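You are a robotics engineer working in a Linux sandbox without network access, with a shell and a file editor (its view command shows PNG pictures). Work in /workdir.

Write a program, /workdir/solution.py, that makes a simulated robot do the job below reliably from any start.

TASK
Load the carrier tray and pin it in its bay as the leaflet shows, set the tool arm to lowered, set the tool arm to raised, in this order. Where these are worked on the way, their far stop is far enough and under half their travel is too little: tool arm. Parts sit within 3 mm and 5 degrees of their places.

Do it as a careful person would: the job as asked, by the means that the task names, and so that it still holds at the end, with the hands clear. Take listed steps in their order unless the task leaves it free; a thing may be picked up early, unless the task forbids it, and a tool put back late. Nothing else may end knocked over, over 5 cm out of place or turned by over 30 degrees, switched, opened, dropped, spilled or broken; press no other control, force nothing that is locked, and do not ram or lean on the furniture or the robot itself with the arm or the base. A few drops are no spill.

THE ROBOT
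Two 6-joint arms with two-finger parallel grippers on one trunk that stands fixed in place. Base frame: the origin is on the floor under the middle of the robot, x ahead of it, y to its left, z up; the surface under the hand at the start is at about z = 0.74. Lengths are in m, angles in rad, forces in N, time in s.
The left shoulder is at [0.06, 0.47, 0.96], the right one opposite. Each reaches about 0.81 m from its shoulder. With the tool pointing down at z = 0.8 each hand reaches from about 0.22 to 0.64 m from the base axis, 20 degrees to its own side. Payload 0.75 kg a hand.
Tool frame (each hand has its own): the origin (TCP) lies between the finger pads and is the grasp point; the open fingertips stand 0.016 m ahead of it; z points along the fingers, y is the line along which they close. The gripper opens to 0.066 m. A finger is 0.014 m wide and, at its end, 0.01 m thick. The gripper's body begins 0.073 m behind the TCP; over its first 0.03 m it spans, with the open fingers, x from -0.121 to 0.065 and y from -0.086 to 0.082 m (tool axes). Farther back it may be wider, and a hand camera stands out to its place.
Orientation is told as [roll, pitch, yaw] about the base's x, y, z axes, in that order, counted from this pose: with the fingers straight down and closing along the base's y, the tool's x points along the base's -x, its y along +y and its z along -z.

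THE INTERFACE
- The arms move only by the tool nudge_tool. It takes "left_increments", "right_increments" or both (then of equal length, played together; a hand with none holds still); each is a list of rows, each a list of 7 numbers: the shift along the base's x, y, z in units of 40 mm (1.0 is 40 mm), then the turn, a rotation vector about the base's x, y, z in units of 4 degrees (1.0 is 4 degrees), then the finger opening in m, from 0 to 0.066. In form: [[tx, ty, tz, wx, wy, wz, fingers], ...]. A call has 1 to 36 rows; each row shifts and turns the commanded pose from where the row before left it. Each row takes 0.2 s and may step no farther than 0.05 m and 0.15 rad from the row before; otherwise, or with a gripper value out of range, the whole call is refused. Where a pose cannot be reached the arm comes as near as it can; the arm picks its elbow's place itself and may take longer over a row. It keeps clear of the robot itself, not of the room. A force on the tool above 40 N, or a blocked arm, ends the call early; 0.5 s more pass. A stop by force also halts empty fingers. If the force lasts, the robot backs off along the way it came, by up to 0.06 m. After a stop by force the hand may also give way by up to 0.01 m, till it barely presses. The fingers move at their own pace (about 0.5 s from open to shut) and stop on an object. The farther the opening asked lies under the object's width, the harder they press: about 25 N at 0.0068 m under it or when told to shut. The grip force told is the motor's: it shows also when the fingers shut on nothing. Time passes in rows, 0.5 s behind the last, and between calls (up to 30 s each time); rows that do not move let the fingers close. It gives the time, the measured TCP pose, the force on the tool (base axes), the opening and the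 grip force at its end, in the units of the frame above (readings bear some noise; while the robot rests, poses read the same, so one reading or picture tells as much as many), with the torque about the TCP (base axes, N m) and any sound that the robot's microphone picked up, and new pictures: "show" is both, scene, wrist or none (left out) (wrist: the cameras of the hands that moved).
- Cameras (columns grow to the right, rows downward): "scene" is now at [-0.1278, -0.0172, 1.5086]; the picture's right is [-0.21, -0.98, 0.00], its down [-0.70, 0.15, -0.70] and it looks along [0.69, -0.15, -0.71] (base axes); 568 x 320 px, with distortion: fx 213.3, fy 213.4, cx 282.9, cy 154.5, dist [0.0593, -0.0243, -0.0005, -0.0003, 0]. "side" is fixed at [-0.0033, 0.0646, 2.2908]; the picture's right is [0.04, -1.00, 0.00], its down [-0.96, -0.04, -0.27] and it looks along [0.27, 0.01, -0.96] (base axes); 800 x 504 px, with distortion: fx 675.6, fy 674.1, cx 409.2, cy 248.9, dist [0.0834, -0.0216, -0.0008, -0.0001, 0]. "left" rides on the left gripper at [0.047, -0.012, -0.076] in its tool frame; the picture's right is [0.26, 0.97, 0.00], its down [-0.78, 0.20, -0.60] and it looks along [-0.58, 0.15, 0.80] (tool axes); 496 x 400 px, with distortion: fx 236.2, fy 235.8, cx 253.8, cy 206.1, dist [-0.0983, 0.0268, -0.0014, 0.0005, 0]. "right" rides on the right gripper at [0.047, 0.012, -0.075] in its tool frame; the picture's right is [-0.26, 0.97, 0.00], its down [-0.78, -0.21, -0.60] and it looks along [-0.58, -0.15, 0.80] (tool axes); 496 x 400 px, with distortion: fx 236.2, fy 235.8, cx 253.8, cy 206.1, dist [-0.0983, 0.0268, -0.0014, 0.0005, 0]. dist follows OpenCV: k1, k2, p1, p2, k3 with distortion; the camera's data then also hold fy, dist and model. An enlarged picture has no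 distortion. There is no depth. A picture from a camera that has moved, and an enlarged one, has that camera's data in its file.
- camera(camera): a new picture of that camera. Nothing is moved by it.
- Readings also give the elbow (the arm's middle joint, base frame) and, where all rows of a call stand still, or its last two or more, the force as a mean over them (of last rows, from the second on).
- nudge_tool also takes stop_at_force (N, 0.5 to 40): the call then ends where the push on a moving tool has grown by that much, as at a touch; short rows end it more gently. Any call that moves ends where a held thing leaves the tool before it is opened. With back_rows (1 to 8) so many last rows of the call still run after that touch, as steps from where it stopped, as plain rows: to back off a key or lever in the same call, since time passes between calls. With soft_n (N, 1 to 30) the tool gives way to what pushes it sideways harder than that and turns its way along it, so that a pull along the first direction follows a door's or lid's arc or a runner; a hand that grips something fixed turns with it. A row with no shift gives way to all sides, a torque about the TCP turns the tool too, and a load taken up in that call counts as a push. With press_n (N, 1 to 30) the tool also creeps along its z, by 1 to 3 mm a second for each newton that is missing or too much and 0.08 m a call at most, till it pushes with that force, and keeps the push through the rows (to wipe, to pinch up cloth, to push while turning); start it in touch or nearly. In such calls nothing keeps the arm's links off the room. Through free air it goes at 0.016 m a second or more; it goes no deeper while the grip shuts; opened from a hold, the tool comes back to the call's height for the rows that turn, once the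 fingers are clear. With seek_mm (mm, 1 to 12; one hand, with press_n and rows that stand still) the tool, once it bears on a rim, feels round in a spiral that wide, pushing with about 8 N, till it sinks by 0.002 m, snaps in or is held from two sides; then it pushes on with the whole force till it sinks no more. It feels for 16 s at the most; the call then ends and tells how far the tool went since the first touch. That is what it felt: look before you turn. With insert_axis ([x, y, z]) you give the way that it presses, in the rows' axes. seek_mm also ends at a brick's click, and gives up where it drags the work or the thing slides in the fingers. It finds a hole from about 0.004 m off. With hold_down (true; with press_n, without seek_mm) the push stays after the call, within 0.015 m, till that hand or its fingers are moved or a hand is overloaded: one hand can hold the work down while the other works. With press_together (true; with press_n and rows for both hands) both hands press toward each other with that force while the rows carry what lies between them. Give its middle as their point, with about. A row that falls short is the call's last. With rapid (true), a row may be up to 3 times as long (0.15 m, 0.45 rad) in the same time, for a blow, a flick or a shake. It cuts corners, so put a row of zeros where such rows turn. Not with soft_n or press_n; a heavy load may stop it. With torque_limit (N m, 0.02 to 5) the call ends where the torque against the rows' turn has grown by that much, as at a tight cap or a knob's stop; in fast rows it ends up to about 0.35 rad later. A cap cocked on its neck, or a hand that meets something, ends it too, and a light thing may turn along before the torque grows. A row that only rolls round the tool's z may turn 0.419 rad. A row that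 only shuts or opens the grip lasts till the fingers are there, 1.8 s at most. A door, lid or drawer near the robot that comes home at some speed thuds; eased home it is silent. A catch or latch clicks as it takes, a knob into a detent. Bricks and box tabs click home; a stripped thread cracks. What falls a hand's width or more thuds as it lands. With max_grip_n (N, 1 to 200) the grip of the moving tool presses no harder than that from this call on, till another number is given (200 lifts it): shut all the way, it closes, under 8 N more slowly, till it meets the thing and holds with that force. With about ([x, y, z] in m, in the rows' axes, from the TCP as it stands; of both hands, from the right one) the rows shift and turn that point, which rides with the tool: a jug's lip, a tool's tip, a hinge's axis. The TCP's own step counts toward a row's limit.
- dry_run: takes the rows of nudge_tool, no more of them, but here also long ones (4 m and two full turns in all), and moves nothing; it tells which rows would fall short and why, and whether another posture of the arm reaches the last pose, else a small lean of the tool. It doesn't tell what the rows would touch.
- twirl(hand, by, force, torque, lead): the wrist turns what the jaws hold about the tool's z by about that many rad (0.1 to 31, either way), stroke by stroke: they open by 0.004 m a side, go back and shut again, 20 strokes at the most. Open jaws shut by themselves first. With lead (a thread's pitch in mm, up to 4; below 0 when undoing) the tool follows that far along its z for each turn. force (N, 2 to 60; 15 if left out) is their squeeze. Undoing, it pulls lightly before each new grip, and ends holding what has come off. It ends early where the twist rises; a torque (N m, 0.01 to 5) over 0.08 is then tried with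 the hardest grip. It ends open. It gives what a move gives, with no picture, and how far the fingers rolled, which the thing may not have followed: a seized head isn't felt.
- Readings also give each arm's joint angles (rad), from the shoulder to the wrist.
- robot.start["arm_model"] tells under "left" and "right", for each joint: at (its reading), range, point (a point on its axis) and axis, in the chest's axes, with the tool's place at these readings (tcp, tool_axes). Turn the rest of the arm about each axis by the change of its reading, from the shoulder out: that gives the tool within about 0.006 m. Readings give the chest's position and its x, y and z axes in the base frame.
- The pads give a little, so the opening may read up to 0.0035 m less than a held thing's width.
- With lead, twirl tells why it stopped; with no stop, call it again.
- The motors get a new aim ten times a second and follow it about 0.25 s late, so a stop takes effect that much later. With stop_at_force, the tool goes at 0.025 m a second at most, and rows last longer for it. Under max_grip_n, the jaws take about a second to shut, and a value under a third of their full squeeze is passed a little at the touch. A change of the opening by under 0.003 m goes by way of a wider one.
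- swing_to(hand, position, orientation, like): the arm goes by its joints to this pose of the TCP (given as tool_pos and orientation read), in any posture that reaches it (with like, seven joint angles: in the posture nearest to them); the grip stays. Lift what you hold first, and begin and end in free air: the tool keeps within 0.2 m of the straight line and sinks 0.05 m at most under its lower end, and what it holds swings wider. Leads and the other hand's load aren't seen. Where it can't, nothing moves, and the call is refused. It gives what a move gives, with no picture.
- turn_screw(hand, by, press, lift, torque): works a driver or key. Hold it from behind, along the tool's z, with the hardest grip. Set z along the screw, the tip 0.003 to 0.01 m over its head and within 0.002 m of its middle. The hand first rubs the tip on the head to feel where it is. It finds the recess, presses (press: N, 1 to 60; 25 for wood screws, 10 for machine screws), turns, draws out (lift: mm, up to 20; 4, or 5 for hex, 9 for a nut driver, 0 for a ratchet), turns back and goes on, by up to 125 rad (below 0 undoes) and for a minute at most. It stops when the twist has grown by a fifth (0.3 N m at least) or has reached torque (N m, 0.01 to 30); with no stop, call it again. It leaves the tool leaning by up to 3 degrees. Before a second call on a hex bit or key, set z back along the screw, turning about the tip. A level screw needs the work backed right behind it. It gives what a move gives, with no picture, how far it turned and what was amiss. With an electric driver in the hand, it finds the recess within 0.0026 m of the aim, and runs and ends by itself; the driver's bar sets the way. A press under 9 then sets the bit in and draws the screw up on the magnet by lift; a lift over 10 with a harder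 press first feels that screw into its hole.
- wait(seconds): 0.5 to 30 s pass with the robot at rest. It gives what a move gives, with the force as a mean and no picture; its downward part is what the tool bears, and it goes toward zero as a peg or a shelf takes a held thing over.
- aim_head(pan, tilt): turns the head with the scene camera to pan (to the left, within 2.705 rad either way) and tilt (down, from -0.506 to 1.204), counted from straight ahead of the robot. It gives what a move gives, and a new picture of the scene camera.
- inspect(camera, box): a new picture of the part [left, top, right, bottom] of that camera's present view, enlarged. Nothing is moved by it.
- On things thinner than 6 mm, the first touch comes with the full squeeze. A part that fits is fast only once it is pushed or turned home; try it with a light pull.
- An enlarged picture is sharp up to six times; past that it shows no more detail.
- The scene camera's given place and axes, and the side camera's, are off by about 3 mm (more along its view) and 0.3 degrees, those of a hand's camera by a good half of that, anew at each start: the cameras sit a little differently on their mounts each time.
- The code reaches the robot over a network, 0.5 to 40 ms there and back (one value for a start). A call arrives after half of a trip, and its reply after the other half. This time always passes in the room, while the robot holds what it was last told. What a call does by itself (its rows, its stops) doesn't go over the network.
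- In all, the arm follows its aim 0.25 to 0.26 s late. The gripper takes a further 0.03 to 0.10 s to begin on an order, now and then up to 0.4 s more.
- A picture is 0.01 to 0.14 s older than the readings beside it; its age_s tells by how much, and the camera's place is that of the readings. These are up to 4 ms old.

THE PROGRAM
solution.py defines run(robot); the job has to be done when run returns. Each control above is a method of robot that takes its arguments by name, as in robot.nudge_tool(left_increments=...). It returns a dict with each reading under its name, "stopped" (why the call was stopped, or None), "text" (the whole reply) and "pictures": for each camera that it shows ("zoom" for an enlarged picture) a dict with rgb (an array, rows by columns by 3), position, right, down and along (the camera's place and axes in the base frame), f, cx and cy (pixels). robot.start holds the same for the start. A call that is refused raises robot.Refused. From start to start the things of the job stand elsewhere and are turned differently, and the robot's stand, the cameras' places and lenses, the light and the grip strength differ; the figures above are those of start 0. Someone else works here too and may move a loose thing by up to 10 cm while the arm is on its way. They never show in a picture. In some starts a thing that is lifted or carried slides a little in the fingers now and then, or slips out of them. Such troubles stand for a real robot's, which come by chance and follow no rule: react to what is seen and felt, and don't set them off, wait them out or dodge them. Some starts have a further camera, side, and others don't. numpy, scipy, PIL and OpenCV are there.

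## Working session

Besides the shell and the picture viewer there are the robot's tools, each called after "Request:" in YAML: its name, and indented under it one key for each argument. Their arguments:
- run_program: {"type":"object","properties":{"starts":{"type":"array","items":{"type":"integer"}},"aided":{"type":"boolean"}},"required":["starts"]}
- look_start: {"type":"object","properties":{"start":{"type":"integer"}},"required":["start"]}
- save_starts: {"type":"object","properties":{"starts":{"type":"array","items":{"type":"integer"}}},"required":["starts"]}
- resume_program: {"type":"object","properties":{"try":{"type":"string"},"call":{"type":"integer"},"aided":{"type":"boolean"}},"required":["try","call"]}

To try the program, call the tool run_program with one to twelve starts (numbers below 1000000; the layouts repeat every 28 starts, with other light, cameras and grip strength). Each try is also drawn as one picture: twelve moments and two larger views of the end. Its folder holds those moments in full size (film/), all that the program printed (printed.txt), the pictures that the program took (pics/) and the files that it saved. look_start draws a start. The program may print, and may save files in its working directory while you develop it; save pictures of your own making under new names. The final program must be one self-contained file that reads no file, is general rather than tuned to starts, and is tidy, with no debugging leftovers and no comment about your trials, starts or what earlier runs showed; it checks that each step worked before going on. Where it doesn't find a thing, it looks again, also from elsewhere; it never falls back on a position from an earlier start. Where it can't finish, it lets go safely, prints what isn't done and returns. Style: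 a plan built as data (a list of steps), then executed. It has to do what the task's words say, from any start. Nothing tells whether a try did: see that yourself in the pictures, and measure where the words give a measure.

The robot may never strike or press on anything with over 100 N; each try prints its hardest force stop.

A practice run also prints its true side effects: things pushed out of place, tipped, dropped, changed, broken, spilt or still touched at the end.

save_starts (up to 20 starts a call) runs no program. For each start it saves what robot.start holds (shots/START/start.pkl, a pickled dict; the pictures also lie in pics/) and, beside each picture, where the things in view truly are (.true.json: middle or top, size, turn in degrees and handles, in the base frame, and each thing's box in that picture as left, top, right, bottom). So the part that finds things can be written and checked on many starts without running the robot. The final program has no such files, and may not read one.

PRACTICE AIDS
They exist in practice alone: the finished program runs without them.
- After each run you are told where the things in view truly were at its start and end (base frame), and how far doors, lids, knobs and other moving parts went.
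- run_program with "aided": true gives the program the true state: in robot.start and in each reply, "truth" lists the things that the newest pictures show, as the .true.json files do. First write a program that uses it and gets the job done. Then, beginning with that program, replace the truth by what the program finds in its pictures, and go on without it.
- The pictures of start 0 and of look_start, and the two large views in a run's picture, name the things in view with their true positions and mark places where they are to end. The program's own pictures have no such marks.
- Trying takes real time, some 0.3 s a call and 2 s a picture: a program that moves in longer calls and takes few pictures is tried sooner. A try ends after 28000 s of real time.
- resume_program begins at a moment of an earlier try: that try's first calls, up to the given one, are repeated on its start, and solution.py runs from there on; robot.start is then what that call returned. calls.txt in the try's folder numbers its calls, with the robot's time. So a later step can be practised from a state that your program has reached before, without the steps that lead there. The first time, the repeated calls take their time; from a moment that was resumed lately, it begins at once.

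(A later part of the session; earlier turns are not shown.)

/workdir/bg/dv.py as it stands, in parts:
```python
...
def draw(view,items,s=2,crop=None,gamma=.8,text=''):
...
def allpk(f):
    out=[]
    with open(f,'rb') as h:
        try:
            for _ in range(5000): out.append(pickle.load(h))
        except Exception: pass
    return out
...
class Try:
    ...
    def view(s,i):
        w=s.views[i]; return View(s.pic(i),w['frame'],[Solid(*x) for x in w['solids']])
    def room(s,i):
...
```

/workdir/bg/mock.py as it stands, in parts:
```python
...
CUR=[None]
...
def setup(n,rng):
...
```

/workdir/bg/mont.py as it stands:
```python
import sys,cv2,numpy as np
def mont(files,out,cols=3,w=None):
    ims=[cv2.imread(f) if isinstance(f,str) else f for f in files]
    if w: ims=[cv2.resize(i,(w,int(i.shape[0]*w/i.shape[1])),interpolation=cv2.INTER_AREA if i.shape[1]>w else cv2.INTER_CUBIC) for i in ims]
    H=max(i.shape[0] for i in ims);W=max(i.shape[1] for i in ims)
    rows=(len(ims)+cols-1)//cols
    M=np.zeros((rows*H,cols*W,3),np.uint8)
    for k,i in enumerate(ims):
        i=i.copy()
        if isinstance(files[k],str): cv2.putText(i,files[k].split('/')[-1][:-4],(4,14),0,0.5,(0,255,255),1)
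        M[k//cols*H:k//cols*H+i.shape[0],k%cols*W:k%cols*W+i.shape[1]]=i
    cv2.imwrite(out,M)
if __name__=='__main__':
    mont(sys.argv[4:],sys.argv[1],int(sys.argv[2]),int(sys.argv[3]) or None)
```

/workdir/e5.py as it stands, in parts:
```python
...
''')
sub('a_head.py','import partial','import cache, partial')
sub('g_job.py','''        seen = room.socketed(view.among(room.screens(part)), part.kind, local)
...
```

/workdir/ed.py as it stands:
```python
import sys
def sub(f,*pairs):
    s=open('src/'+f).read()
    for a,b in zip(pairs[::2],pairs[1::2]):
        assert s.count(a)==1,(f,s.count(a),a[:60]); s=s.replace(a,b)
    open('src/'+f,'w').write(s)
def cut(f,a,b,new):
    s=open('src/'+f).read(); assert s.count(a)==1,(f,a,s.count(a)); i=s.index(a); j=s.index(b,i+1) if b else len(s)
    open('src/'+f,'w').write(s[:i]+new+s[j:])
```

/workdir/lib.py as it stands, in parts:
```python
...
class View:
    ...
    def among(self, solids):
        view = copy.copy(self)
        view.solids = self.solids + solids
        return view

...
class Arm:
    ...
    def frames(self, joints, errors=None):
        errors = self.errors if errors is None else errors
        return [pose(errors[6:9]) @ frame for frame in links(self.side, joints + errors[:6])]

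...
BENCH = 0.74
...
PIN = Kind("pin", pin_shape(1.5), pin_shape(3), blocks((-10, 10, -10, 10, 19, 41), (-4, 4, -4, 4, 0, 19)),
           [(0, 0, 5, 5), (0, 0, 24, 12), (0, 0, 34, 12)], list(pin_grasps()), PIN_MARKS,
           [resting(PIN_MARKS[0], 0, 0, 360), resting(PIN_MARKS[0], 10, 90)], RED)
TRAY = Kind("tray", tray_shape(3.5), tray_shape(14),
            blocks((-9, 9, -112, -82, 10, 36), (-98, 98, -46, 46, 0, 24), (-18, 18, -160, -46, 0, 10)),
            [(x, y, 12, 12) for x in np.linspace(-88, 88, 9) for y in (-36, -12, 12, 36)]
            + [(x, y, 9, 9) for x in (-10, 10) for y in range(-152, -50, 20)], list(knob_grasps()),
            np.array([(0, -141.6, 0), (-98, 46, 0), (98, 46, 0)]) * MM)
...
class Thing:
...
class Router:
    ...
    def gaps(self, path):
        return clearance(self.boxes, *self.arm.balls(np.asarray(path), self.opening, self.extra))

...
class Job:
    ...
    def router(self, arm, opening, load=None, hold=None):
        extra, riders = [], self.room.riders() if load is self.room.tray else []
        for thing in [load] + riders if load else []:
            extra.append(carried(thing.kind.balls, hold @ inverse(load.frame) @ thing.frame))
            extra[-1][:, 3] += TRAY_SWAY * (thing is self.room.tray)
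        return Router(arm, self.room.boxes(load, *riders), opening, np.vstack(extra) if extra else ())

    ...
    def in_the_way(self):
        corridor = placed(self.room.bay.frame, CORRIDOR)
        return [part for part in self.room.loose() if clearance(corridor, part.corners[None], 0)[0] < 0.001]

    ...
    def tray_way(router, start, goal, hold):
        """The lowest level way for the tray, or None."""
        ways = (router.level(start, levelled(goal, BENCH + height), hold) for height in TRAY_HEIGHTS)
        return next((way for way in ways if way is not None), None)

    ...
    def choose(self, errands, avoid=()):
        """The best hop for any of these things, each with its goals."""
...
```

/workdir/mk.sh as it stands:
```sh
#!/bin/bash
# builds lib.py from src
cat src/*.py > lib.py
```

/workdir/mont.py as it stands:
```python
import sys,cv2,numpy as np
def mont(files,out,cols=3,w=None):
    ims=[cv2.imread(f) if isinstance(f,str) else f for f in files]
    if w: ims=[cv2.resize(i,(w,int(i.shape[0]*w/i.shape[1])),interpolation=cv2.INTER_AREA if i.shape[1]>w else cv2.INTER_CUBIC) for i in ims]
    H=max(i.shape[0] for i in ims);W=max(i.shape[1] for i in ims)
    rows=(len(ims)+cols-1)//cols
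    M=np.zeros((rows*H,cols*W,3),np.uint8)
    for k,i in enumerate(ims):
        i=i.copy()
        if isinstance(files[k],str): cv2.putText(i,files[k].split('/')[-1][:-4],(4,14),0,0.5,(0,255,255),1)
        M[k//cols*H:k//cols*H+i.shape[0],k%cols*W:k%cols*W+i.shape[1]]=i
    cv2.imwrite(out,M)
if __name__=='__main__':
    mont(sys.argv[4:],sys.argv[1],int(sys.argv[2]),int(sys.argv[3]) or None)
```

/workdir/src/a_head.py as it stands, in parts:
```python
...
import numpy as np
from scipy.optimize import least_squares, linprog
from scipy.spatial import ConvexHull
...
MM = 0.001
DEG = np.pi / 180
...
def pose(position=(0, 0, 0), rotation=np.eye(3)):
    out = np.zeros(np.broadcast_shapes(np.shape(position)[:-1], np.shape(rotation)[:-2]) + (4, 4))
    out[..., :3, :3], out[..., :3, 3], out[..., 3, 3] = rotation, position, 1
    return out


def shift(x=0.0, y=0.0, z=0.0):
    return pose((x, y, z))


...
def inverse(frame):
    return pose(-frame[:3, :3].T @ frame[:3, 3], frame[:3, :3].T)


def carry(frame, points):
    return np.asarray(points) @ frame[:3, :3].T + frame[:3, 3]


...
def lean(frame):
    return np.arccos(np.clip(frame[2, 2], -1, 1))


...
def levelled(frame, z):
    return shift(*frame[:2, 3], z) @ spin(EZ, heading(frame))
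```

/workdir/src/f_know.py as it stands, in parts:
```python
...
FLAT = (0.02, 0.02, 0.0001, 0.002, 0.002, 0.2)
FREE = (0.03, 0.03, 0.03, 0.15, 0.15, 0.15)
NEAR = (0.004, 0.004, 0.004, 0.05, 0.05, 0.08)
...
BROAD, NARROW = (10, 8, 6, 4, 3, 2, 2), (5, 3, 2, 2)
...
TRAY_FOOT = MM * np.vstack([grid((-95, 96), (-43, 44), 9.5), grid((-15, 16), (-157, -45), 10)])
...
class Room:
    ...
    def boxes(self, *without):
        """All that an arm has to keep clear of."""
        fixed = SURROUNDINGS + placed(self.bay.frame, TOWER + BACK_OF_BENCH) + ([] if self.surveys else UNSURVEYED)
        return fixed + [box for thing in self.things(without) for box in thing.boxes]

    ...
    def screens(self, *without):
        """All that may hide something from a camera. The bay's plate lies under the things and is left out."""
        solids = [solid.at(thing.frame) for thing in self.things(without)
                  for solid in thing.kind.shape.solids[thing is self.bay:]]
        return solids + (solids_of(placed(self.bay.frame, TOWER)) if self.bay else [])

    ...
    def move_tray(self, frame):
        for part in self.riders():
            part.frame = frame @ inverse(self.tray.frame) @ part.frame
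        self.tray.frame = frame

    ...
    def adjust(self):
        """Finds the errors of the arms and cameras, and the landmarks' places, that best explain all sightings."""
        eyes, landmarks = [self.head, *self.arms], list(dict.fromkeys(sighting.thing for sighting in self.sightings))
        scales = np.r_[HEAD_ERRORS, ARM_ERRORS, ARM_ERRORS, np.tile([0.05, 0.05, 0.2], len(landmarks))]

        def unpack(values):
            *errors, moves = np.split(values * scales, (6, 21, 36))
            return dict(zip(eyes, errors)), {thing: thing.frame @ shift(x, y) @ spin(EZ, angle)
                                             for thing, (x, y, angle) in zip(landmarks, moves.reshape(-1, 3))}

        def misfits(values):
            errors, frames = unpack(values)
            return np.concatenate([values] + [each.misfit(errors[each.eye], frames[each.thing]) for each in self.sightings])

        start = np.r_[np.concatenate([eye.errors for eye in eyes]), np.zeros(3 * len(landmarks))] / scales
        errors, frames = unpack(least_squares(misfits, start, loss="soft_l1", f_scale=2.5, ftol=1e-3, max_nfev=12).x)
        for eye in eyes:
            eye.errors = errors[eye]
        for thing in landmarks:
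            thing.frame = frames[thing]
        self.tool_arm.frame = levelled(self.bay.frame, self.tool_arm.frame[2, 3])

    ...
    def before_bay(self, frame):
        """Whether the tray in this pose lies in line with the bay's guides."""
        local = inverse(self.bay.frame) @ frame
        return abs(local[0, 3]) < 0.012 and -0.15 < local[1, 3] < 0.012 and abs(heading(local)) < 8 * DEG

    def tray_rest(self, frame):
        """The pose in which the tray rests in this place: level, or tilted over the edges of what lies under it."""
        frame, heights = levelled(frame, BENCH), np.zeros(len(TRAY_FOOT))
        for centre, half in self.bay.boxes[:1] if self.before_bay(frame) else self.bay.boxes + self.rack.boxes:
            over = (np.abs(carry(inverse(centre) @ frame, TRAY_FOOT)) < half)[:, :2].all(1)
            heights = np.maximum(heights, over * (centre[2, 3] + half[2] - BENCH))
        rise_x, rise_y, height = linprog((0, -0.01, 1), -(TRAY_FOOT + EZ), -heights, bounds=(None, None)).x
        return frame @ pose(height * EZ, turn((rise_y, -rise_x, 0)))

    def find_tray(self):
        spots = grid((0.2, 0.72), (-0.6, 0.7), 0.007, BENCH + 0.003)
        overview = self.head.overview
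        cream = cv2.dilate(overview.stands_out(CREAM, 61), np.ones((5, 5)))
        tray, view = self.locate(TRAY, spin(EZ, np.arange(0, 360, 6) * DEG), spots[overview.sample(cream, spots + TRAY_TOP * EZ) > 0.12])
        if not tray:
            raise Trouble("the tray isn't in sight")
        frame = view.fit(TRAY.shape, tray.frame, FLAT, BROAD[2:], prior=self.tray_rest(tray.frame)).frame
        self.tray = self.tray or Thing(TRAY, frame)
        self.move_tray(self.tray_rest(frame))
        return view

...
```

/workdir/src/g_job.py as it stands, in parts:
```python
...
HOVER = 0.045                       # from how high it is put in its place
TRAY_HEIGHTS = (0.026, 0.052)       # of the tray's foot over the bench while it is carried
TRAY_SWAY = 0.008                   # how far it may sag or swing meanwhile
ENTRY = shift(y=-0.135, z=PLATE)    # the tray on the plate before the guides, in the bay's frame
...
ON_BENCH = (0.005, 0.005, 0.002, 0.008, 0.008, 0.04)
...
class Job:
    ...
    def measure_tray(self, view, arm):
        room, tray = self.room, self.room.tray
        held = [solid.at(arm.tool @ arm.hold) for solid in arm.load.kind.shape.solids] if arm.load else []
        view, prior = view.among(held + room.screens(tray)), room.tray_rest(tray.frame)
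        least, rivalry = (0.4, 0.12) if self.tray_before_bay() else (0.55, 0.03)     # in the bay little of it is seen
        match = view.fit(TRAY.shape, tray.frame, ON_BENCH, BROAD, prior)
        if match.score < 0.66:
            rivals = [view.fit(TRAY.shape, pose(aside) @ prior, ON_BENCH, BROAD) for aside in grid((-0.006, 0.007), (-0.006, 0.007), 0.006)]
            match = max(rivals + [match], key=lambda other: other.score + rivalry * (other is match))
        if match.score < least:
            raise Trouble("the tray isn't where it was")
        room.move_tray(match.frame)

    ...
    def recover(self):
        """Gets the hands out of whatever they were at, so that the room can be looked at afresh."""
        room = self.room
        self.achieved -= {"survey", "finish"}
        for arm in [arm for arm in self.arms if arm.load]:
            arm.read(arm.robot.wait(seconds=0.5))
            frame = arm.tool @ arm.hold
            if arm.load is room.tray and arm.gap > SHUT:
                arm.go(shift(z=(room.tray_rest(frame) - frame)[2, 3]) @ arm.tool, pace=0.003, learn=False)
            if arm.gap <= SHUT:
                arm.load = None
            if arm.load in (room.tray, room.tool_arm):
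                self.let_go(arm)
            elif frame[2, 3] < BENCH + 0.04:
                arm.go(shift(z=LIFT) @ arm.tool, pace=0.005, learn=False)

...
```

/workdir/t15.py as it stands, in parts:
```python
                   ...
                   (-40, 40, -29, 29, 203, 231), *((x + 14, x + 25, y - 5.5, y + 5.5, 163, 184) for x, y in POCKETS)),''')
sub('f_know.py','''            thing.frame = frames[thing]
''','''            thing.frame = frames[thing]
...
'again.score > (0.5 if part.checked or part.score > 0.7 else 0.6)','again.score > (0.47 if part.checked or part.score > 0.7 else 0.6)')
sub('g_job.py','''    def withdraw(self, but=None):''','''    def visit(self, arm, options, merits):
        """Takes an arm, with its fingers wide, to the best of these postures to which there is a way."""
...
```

```bash
cd /workdir; python3 - <<'E'
from ed import *
sub('a_head.py','least_squares, linprog','least_squares')
cut('f_know.py','    def tray_rest(self, frame):','    def find_tray','''    def under_tray(self, frame):
        """The height of what lies under each point of the tray's foot."""
        foot, heights = carry(frame, TRAY_FOOT), np.full(len(TRAY_FOOT), BENCH)
        for centre, half in self.bay.boxes[:1] if self.before_bay(frame) else self.bay.boxes + self.rack.boxes:
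            over = (np.abs(carry(inverse(centre), foot)) < half)[:, :2].all(1)
            heights = np.maximum(heights, over * (centre[2, 3] + half[2]))
        return heights

    def tray_rest(self, frame):
        """The tray's pose made level, unless it lies tilted over some edge, and the further slack that this leaves."""
        heights = self.under_tray(frame)
        level = heights[np.linalg.norm(TRAY_FOOT, axis=1) < 0.025].min()
        return (levelled(frame, level), np.zeros(6)) if heights.max() < level + MM else (frame, np.array(TILTED))

''')
sub('f_know.py','''        frame = view.fit(TRAY.shape, tray.frame, FLAT, BROAD[2:], prior=self.tray_rest(tray.frame)).frame
        self.tray = self.tray or Thing(TRAY, frame)
        self.move_tray(self.tray_rest(frame))
''','''        rest, slack = self.tray_rest(tray.frame)
        frame = view.fit(TRAY.shape, tray.frame, slack + FLAT, BROAD[2:], rest).frame
        self.tray = self.tray or Thing(TRAY, frame)
        self.move_tray(self.tray_rest(frame)[0])
''','''FREE = (''','''TILTED = (0.003, 0.003, 0.004, 0.06, 0.06, 0.0)
FREE = (''')
sub('g_job.py','''        view, prior = view.among(held + room.screens(tray)), room.tray_rest(tray.frame)
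''','''        view, (prior, slack) = view.among(held + room.screens(tray)), room.tray_rest(tray.frame)
        fit = partial(view.fit, TRAY.shape, slack=slack + ON_BENCH, reaches=BROAD)
''','''        match = view.fit(TRAY.shape, tray.frame, ON_BENCH, BROAD, prior)
''','''        match = fit(tray.frame, prior=prior)
''','''[view.fit(TRAY.shape, pose(aside) @ prior, ON_BENCH, BROAD) for aside''','''[fit(pose(aside) @ prior) for aside''',
'''shift(z=(room.tray_rest(frame) - frame)[2, 3])''','''shift(z=room.under_tray(frame).max() - frame[2, 3])''')
E
./mk.sh; cat > t21.py <<'E'
from dv import *
T=Try('026_start80')
R=T.room(344); R.head.overview=T.view(343); v=T.view(344)
R.head.look=lambda p: v
R.find_tray(); print(R.tray.frame, lean(R.tray.frame)/DEG, carry(R.tray.frame,(0,-.057,.018))*1e3)
f=R.tray.frame
R=T.room(348); R.move_tray(f); J=Job(T); J.room=R; v=T.view(348)
J.measure_tray(v,R.arms[0]); print(lean(R.tray.frame)/DEG, carry(R.tray.frame,(0,-.057,.018))*1e3)
m=v.among(R.screens(R.tray)).fit(TRAY.shape,R.tray.frame,(1e-5,)*6,(2,)); print(m.score)
cv2.imwrite('pics/m.png',draw(v,[(TRAY.shape,R.tray.frame)],2))
print(R.tray_rest(R.bay.frame@ENTRY), R.tray_rest(R.bay.frame@shift(-.35)))
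E
rm -f pics/m.png; python3 t21.py
```

```text
[[ 0.49  0.87  0.06  0.36]
 [-0.87  0.49  0.07  0.19]
 [ 0.04 -0.08  1.    0.75]
 [ 0.    0.    0.    1.  ]] 5.274513417188295 [311.93 165.59 774.98]
4.853987404818457 [314.86 166.96 771.45]
0.7452459984580648
(array([[-0.  ,  1.  ,  0.  ,  0.37],
       [-1.  , -0.  ,  0.  , -0.  ],
       [ 0.  ,  0.  ,  1.  ,  0.75],
       [ 0.  ,  0.  ,  0.  ,  1.  ]]), array([0., 0., 0., 0., 0., 0.])) (array([[-0.  ,  1.  ,  0.  ,  0.5 ],
       [-1.  , -0.  ,  0.  ,  0.35],
       [ 0.  ,  0.  ,  1.  ,  0.74],
       [ 0.  ,  0.  ,  0.  ,  1.  ]]), array([0., 0., 0., 0., 0., 0.]))
```

View /workdir/pics/m.png

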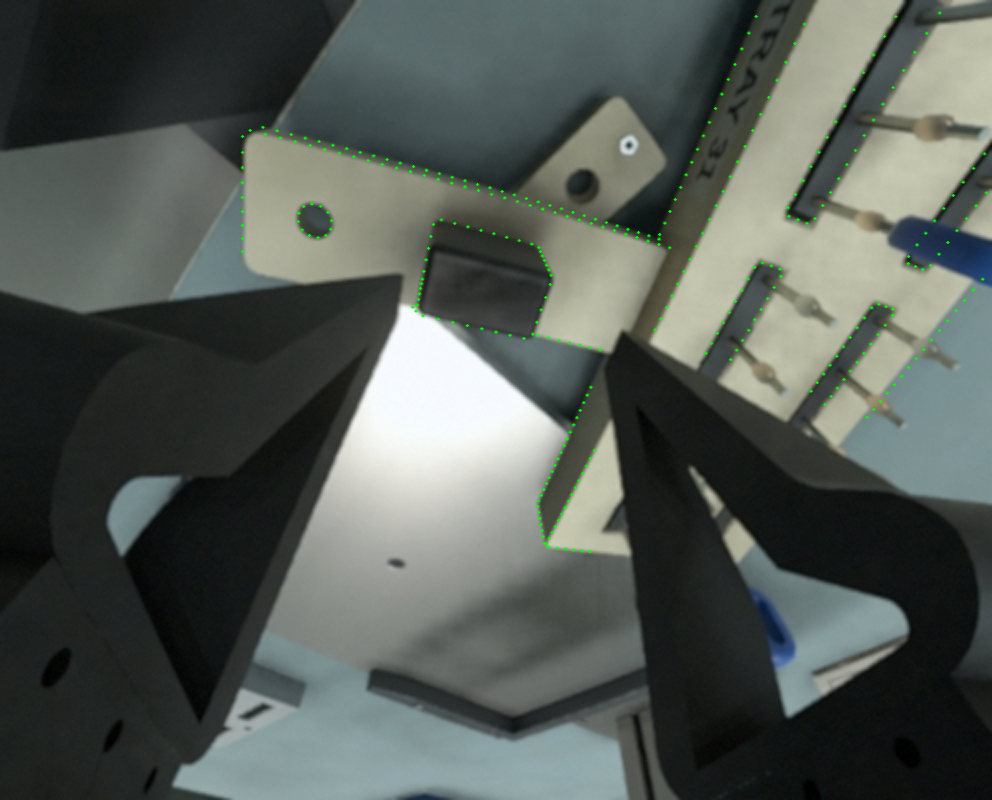

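```bash
cd /workdir; cat > t22.py <<'E'
from mock import *
import sys
for n in eval(sys.argv[1]):
    rb,J=setup(n,np.random.default_rng(n)); CUR[0]=J; R=J.room
    for a in R.arms: a.joints=a.parked
    R.parts=[Thing(k,R.tray.frame@l,.9,True,True) for k,l in R.order]+[p for p in R.parts if p.kind is PIN and p not in J.in_the_way()]
    t=time.time()
    try: h=J.choose([(R.tray,[R.bay.frame@ENTRY])])
    except Trouble as e: print(n,e); continue
    hold=inverse(h.grasp.frame); ro=J.router(h.arm,.03,R.tray,hold); w=J.tray_way(ro,R.tray.frame,h.goal,hold)
    fr=h.arm.frames(w)[1]@hold
    print(n,h.arm.name[0],h.final,round(h.cost,1),'z',round((fr[0,2,3]-BENCH)*1e3),'gap',round(ro.gaps(w).min()*1e3,1),'len',len(w),f'{time.time()-t:.0f}s',flush=True)
E
(OMP_NUM_THREADS=1 timeout 500 python3 t22.py "range(0,28,2)" > /tmp/a.txt 2>&1 &  OMP_NUM_THREADS=1 timeout 500 python3 t22.py "range(1,28,2)" > /tmp/b.txt 2>&1; wait); paste /tmp/a.txt /tmp/b.txt
```

```text
0 l True 0.0 z 52 gap 21.0 len 107 5s	1 l True 0.8 z 52 gap 21.0 len 72 4s
2 l True 0.5 z 52 gap 20.3 len 141 3s	3 l True 0.0 z 52 gap 21.0 len 105 5s
4 l True 0.0 z 52 gap 21.0 len 84 4s	5 l True 0.0 z 52 gap 3.0 len 65 4s
6 l True 0.0 z 52 gap 11.0 len 85 5s	7 l True 0.0 z 52 gap 15.2 len 109 4s
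8 l True 0.0 z 52 gap 21.0 len 91 5s	9 l True 0.0 z 52 gap 21.0 len 94 5s
10 l True 0.0 z 52 gap 8.0 len 101 5s	11 l True 0.0 z 52 gap 3.0 len 84 4s
12 l True 0.8 z 52 gap 18.1 len 61 4s	13 l True 0.0 z 52 gap 3.0 len 91 4s
14 l True 0.0 z 52 gap 21.0 len 73 4s	15 l True 0.0 z 52 gap 21.0 len 75 4s
16 l True 0.0 z 52 gap 21.0 len 150 6s	17 l True 0.0 z 52 gap 21.0 len 62 3s
18 l True 0.0 z 52 gap 21.0 len 89 5s	19 l True 0.0 z 52 gap 21.0 len 93 4s
20 l True 0.0 z 52 gap 21.0 len 85 5s	21 l True 0.0 z 52 gap 16.3 len 100 5s
22 l True 0.0 z 52 gap 21.0 len 72 4s	23 l True 0.5 z 52 gap 18.8 len 135 4s
24 l True 0.0 z 52 gap 23.7 len 61 4s	25 l True 0.0 z 52 gap 21.0 len 137 6s
26 l True 0.0 z 52 gap 21.0 len 85 4s	27 l True 0.0 z 52 gap 21.0 len 132 5s
```

```bash
cd /workdir; python3 - <<'E'
from ed import *
sub('g_job.py','TRAY_HEIGHTS = (0.026, 0.052)       #','TRAY_HEIGHTS = (0.04, 0.062)        #','TRAY_SWAY = 0.008 ','TRAY_SWAY = 0.012 ')
E
./mk.sh; (OMP_NUM_THREADS=1 timeout 500 python3 t22.py "range(0,28,2)" > /tmp/a.txt 2>&1 &  OMP_NUM_THREADS=1 timeout 500 python3 t22.py "range(1,28,2)" > /tmp/b.txt 2>&1; wait); paste /tmp/a.txt /tmp/b.txt
```

```text
0 l True 0.0 z 40 gap 5.0 len 108 2s	1 l True 0.8 z 40 gap 5.0 len 97 2s
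2 l True 0.5 z 40 gap 5.0 len 141 2s	3 l True 0.0 z 40 gap 5.0 len 101 2s
4 l True 0.0 z 40 gap 5.0 len 84 2s	5 l True 0.0 z 62 gap 9.0 len 65 3s
6 l True 0.0 z 40 gap 7.0 len 85 2s	7 l True 0.0 z 40 gap 5.0 len 109 2s
8 l True 0.0 z 40 gap 5.0 len 85 2s	9 l True 0.0 z 40 gap 5.0 len 114 2s
10 l True 0.0 z 62 gap 12.5 len 101 4s	11 l True 0.0 z 62 gap 9.0 len 84 4s
12 l True 0.8 z 40 gap 10.8 len 66 2s	13 l True 0.0 z 62 gap 9.0 len 91 4s
14 l True 0.0 z 40 gap 5.0 len 73 2s	15 l True 0.0 z 40 gap 5.0 len 80 2s
16 l True 0.0 z 40 gap 5.0 len 153 3s	17 l True 0.0 z 40 gap 5.0 len 74 2s
18 l True 0.0 z 40 gap 5.0 len 89 2s	19 l True 0.0 z 40 gap 4.7 len 90 2s
20 l True 0.0 z 40 gap 7.6 len 113 2s	21 l True 0.0 z 40 gap 5.0 len 99 2s
22 l True 0.0 z 40 gap 7.1 len 82 2s	23 l True 0.5 z 40 gap 5.0 len 131 2s
24 l True 0.0 z 40 gap 9.6 len 69 2s	25 l True 0.0 z 40 gap 5.0 len 138 2s
26 l True 0.0 z 40 gap 5.0 len 85 2s	27 l True 0.0 z 40 gap 5.0 len 127 2s
```

```bash
cd /workdir; cat > t23.py <<'E'
from dv import *
import sys,glob
for d in sorted(glob.glob(f'runs/{sys.argv[1]}_start*')):
    log=allpk(d+'/log.pk'); last=None; out=[]
    for i,(n,k,r) in enumerate(log):
        if not isinstance(r,dict) or not isinstance(r.get('truth'),list) or 'left_tool_pos' not in r: continue
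        cur=[(t['name'],np.array(t['centre'])) for t in r['truth'] if t['name'] in('sample coil','index pin','carrier tray')]
        tools=np.array([r['left_tool_pos'],r['right_tool_pos']])
        if last:
            for nm,c in cur:
                olds=[o for m,o in last if m==nm]
                gone=[o for o in olds if min(np.linalg.norm(o-x) for m,x in cur if m==nm)>.008]
                if olds and gone and min(np.linalg.norm(c-o) for o in olds)>.008:
                    o=min(gone,key=lambda o:np.linalg.norm(o-c))
                    far=min(np.linalg.norm(tools-c,axis=1).min(),np.linalg.norm(ltools-o,axis=1).min())
                    held=min(r['left_finger_gap'],r['right_finger_gap'])
                    if far>.06 and np.linalg.norm(o-c)<.12 and not(.027<held<.034): out.append(f'{i} {n} {nm} {o}->{c} far {far:.2f}')
        last=cur; ltools=tools
    print(d,*out[:6],sep='\n  ')
E
python3 t23.py 026; python3 t23.py 024; awk 'length>128 {print FILENAME":"FNR": "length}' src/*.py | tr '\n' ' '; python3 -m pyflakes lib.py 2>&1 | head
```

```text
runs/026_start67
  295 nudge_tool sample coil [0.47 0.35 0.79]->[0.47 0.35 0.81] far 0.08
  295 nudge_tool sample coil [0.49 0.31 0.79]->[0.49 0.31 0.81] far 0.12
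  295 nudge_tool sample coil [0.53 0.37 0.79]->[0.53 0.37 0.81] far 0.10
  295 nudge_tool sample coil [0.43 0.29 0.79]->[0.43 0.29 0.81] far 0.13
  295 nudge_tool sample coil [0.55 0.33 0.79]->[0.54 0.33 0.81] far 0.13
  295 nudge_tool sample coil [0.42 0.33 0.79]->[0.41 0.33 0.81] far 0.10
runs/026_start75
  288 nudge_tool sample coil [0.34 0.32 0.79]->[0.34 0.32 0.81] far 0.14
  288 nudge_tool sample coil [0.4  0.34 0.79]->[0.4  0.34 0.81] far 0.13
  288 nudge_tool sample coil [0.46 0.36 0.79]->[0.46 0.36 0.81] far 0.14
  288 nudge_tool sample coil [0.36 0.28 0.79]->[0.36 0.28 0.81] far 0.10
  288 nudge_tool sample coil [0.41 0.3  0.79]->[0.42 0.3  0.81] far 0.08
  288 nudge_tool sample coil [0.47 0.32 0.79]->[0.47 0.32 0.81] far 0.11
runs/026_start76
  282 nudge_tool sample coil [0.47 0.25 0.79]->[0.47 0.25 0.81] far 0.13
  282 nudge_tool sample coil [0.37 0.33 0.79]->[0.37 0.33 0.81] far 0.10
  282 nudge_tool sample coil [0.49 0.29 0.79]->[0.48 0.29 0.81] far 0.10
  282 nudge_tool sample coil [0.36 0.29 0.79]->[0.35 0.28 0.81] far 0.13
  282 nudge_tool sample coil [0.43 0.31 0.79]->[0.43 0.31 0.81] far 0.07
  282 nudge_tool sample coil [0.41 0.27 0.79]->[0.41 0.27 0.81] far 0.12
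runs/026_start77
  318 nudge_tool sample coil [0.44 0.39 0.79]->[0.43 0.39 0.81] far 0.08
  318 nudge_tool sample coil [0.48 0.43 0.79]->[0.48 0.43 0.81] far 0.10
  318 nudge_tool sample coil [0.46 0.46 0.79]->[0.46 0.46 0.81] far 0.14
  318 nudge_tool sample coil [0.39 0.35 0.79]->[0.39 0.35 0.81] far 0.10
  318 nudge_tool sample coil [0.36 0.39 0.79]->[0.36 0.39 0.81] far 0.14
  318 nudge_tool sample coil [0.41 0.42 0.79]->[0.41 0.42 0.81] far 0.12
runs/026_start78
  398 nudge_tool sample coil [0.44 0.05 0.8 ]->[0.46 0.05 0.8 ] far 0.08
  398 nudge_tool sample coil [0.44 0.05 0.8 ]->[0.51 0.05 0.8 ] far 0.12
  398 nudge_tool sample coil [0.44 0.11 0.8 ]->[0.46 0.11 0.8 ] far 0.10
  398 nudge_tool sample coil [ 0.44 -0.01  0.8 ]->[ 0.51 -0.01  0.8 ] far 0.14
  398 nudge_tool sample coil [0.44 0.11 0.8 ]->[0.51 0.11 0.8 ] far 0.14
  398 nudge_tool sample coil [ 0.44 -0.01  0.8 ]->[ 0.46 -0.01  0.8 ] far 0.10
runs/026_start80
  337 nudge_tool sample coil [0.34 0.18 0.8 ]->[0.35 0.19 0.8 ] far 0.08
  337 nudge_tool sample coil [0.37 0.12 0.8 ]->[0.38 0.14 0.8 ] far 0.10
  337 nudge_tool sample coil [0.41 0.14 0.8 ]->[0.42 0.16 0.79] far 0.14
  337 nudge_tool sample coil [0.31 0.23 0.8 ]->[0.32 0.24 0.79] far 0.11
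  337 nudge_tool sample coil [0.35 0.25 0.8 ]->[0.36 0.26 0.79] far 0.14
  337 nudge_tool sample coil [0.38 0.2  0.8 ]->[0.39 0.21 0.79] far 0.12
runs/026_start81
  362 nudge_tool sample coil [0.45 0.05 0.8 ]->[0.46 0.05 0.8 ] far 0.08
  362 nudge_tool sample coil [ 0.45 -0.01  0.8 ]->[ 0.46 -0.01  0.8 ] far 0.09
  362 nudge_tool sample coil [0.45 0.11 0.8 ]->[0.46 0.11 0.8 ] far 0.10
  362 nudge_tool sample coil [ 0.45 -0.01  0.8 ]->[ 0.51 -0.01  0.8 ] far 0.13
  362 nudge_tool sample coil [0.45 0.11 0.8 ]->[0.51 0.11 0.8 ] far 0.14
  362 nudge_tool sample coil [0.45 0.05 0.8 ]->[0.51 0.05 0.8 ] far 0.12
runs/026_start82
  299 nudge_tool sample coil [0.41 0.2  0.79]->[0.41 0.2  0.81] far 0.14
  299 nudge_tool sample coil [0.35 0.22 0.79]->[0.35 0.22 0.81] far 0.12
  299 nudge_tool sample coil [0.42 0.25 0.79]->[0.42 0.25 0.81] far 0.10
  299 nudge_tool sample coil [0.29 0.24 0.79]->[0.29 0.24 0.81] far 0.14
  299 nudge_tool sample coil [0.36 0.26 0.79]->[0.36 0.26 0.81] far 0.08
  299 nudge_tool sample coil [0.3  0.28 0.79]->[0.3  0.28 0.81] far 0.10
runs/024_start1019
runs/024_start2030
  304 nudge_tool sample coil [0.58 0.49 0.79]->[0.57 0.49 0.81] far 0.13
  304 nudge_tool sample coil [0.55 0.36 0.79]->[0.55 0.36 0.81] far 0.10
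  304 nudge_tool sample coil [0.53 0.48 0.79]->[0.53 0.48 0.81] far 0.10
  304 nudge_tool sample coil [0.59 0.37 0.79]->[0.59 0.37 0.81] far 0.13
  304 nudge_tool sample coil [0.54 0.42 0.79]->[0.54 0.42 0.81] far 0.08
  304 nudge_tool sample coil [0.58 0.43 0.79]->[0.58 0.43 0.81] far 0.12
runs/024_start3013
  356 nudge_tool sample coil [0.49 0.24 0.79]->[0.49 0.24 0.81] far 0.08
  356 nudge_tool sample coil [0.47 0.19 0.79]->[0.46 0.19 0.81] far 0.10
  356 nudge_tool sample coil [0.5  0.17 0.79]->[0.5  0.17 0.81] far 0.14
  356 nudge_tool sample coil [0.52 0.29 0.79]->[0.52 0.3  0.81] far 0.10
  356 nudge_tool sample coil [0.56 0.27 0.79]->[0.56 0.28 0.81] far 0.13
  356 nudge_tool sample coil [0.53 0.22 0.79]->[0.53 0.22 0.81] far 0.12
runs/024_start4023
  286 nudge_tool sample coil [0.34 0.32 0.79]->[0.34 0.32 0.81] far 0.14
  286 nudge_tool sample coil [0.4  0.34 0.79]->[0.4  0.34 0.81] far 0.13
  286 nudge_tool sample coil [0.46 0.36 0.79]->[0.46 0.36 0.81] far 0.14
  286 nudge_tool sample coil [0.36 0.28 0.79]->[0.36 0.28 0.81] far 0.10
  286 nudge_tool sample coil [0.41 0.3  0.79]->[0.41 0.3  0.81] far 0.08
  286 nudge_tool sample coil [0.47 0.32 0.79]->[0.47 0.32 0.81] far 0.10
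runs/024_start5004
runs/024_start6013
runs/024_start7022
runs/024_start8003
src/d_arm.py:63: 130 src/e_room.py:65: 130 src/e_room.py:155: 134 src/e_room.py:156: 140 src/e_room.py:157: 134 src/e_room.py:255: 130 src/e_room.py:257: 129 src/e_room.py:278: 130 src/e_room.py:291: 140 src/e_room.py:296: 132 src/e_room.py:297: 131 src/f_know.py:121: 132 src/f_know.py:122: 131 src/f_know.py:152: 130 src/f_know.py:154: 131 src/f_know.py:169: 139 src/f_know.py:220: 137 src/f_know.py:257: 130 src/f_know.py:278: 137 src/f_know.py:324: 142 src/f_know.py:333: 132 src/f_know.py:334: 136 src/f_know.py:358: 134 src/f_know.py:361: 148 src/f_know.py:370: 138 src/g_job.py:129: 140 src/g_job.py:137: 134 src/g_job.py:195: 133 src/g_job.py:201: 165 src/g_job.py:234: 139 src/g_job.py:236: 140 src/g_job.py:289: 138 src/g_job.py:290: 136 src/g_job.py:293: 137 src/g_job.py:295: 138 src/g_job.py:331: 131 src/g_job.py:366: 130 src/g_job.py:427: 132 src/g_job.py:451: 137 src/g_job.py:527: 130 src/g_job.py:636: 134 
python3.13: No module named pyflakes
```

```bash
cd /workdir; awk 'length>124 {print FILENAME":"FNR":"$0}' src/*.py | sed 's/^src\///' | cut -c1-190 | wc -l; awk 'length>128 {print FILENAME":"FNR":"$0}' src/*.py | sed 's/^src\///' | sed 's/:  */: /' | wc -l; awk 'length>120' lib.py | wc -l
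```

```text
61
41
80
```

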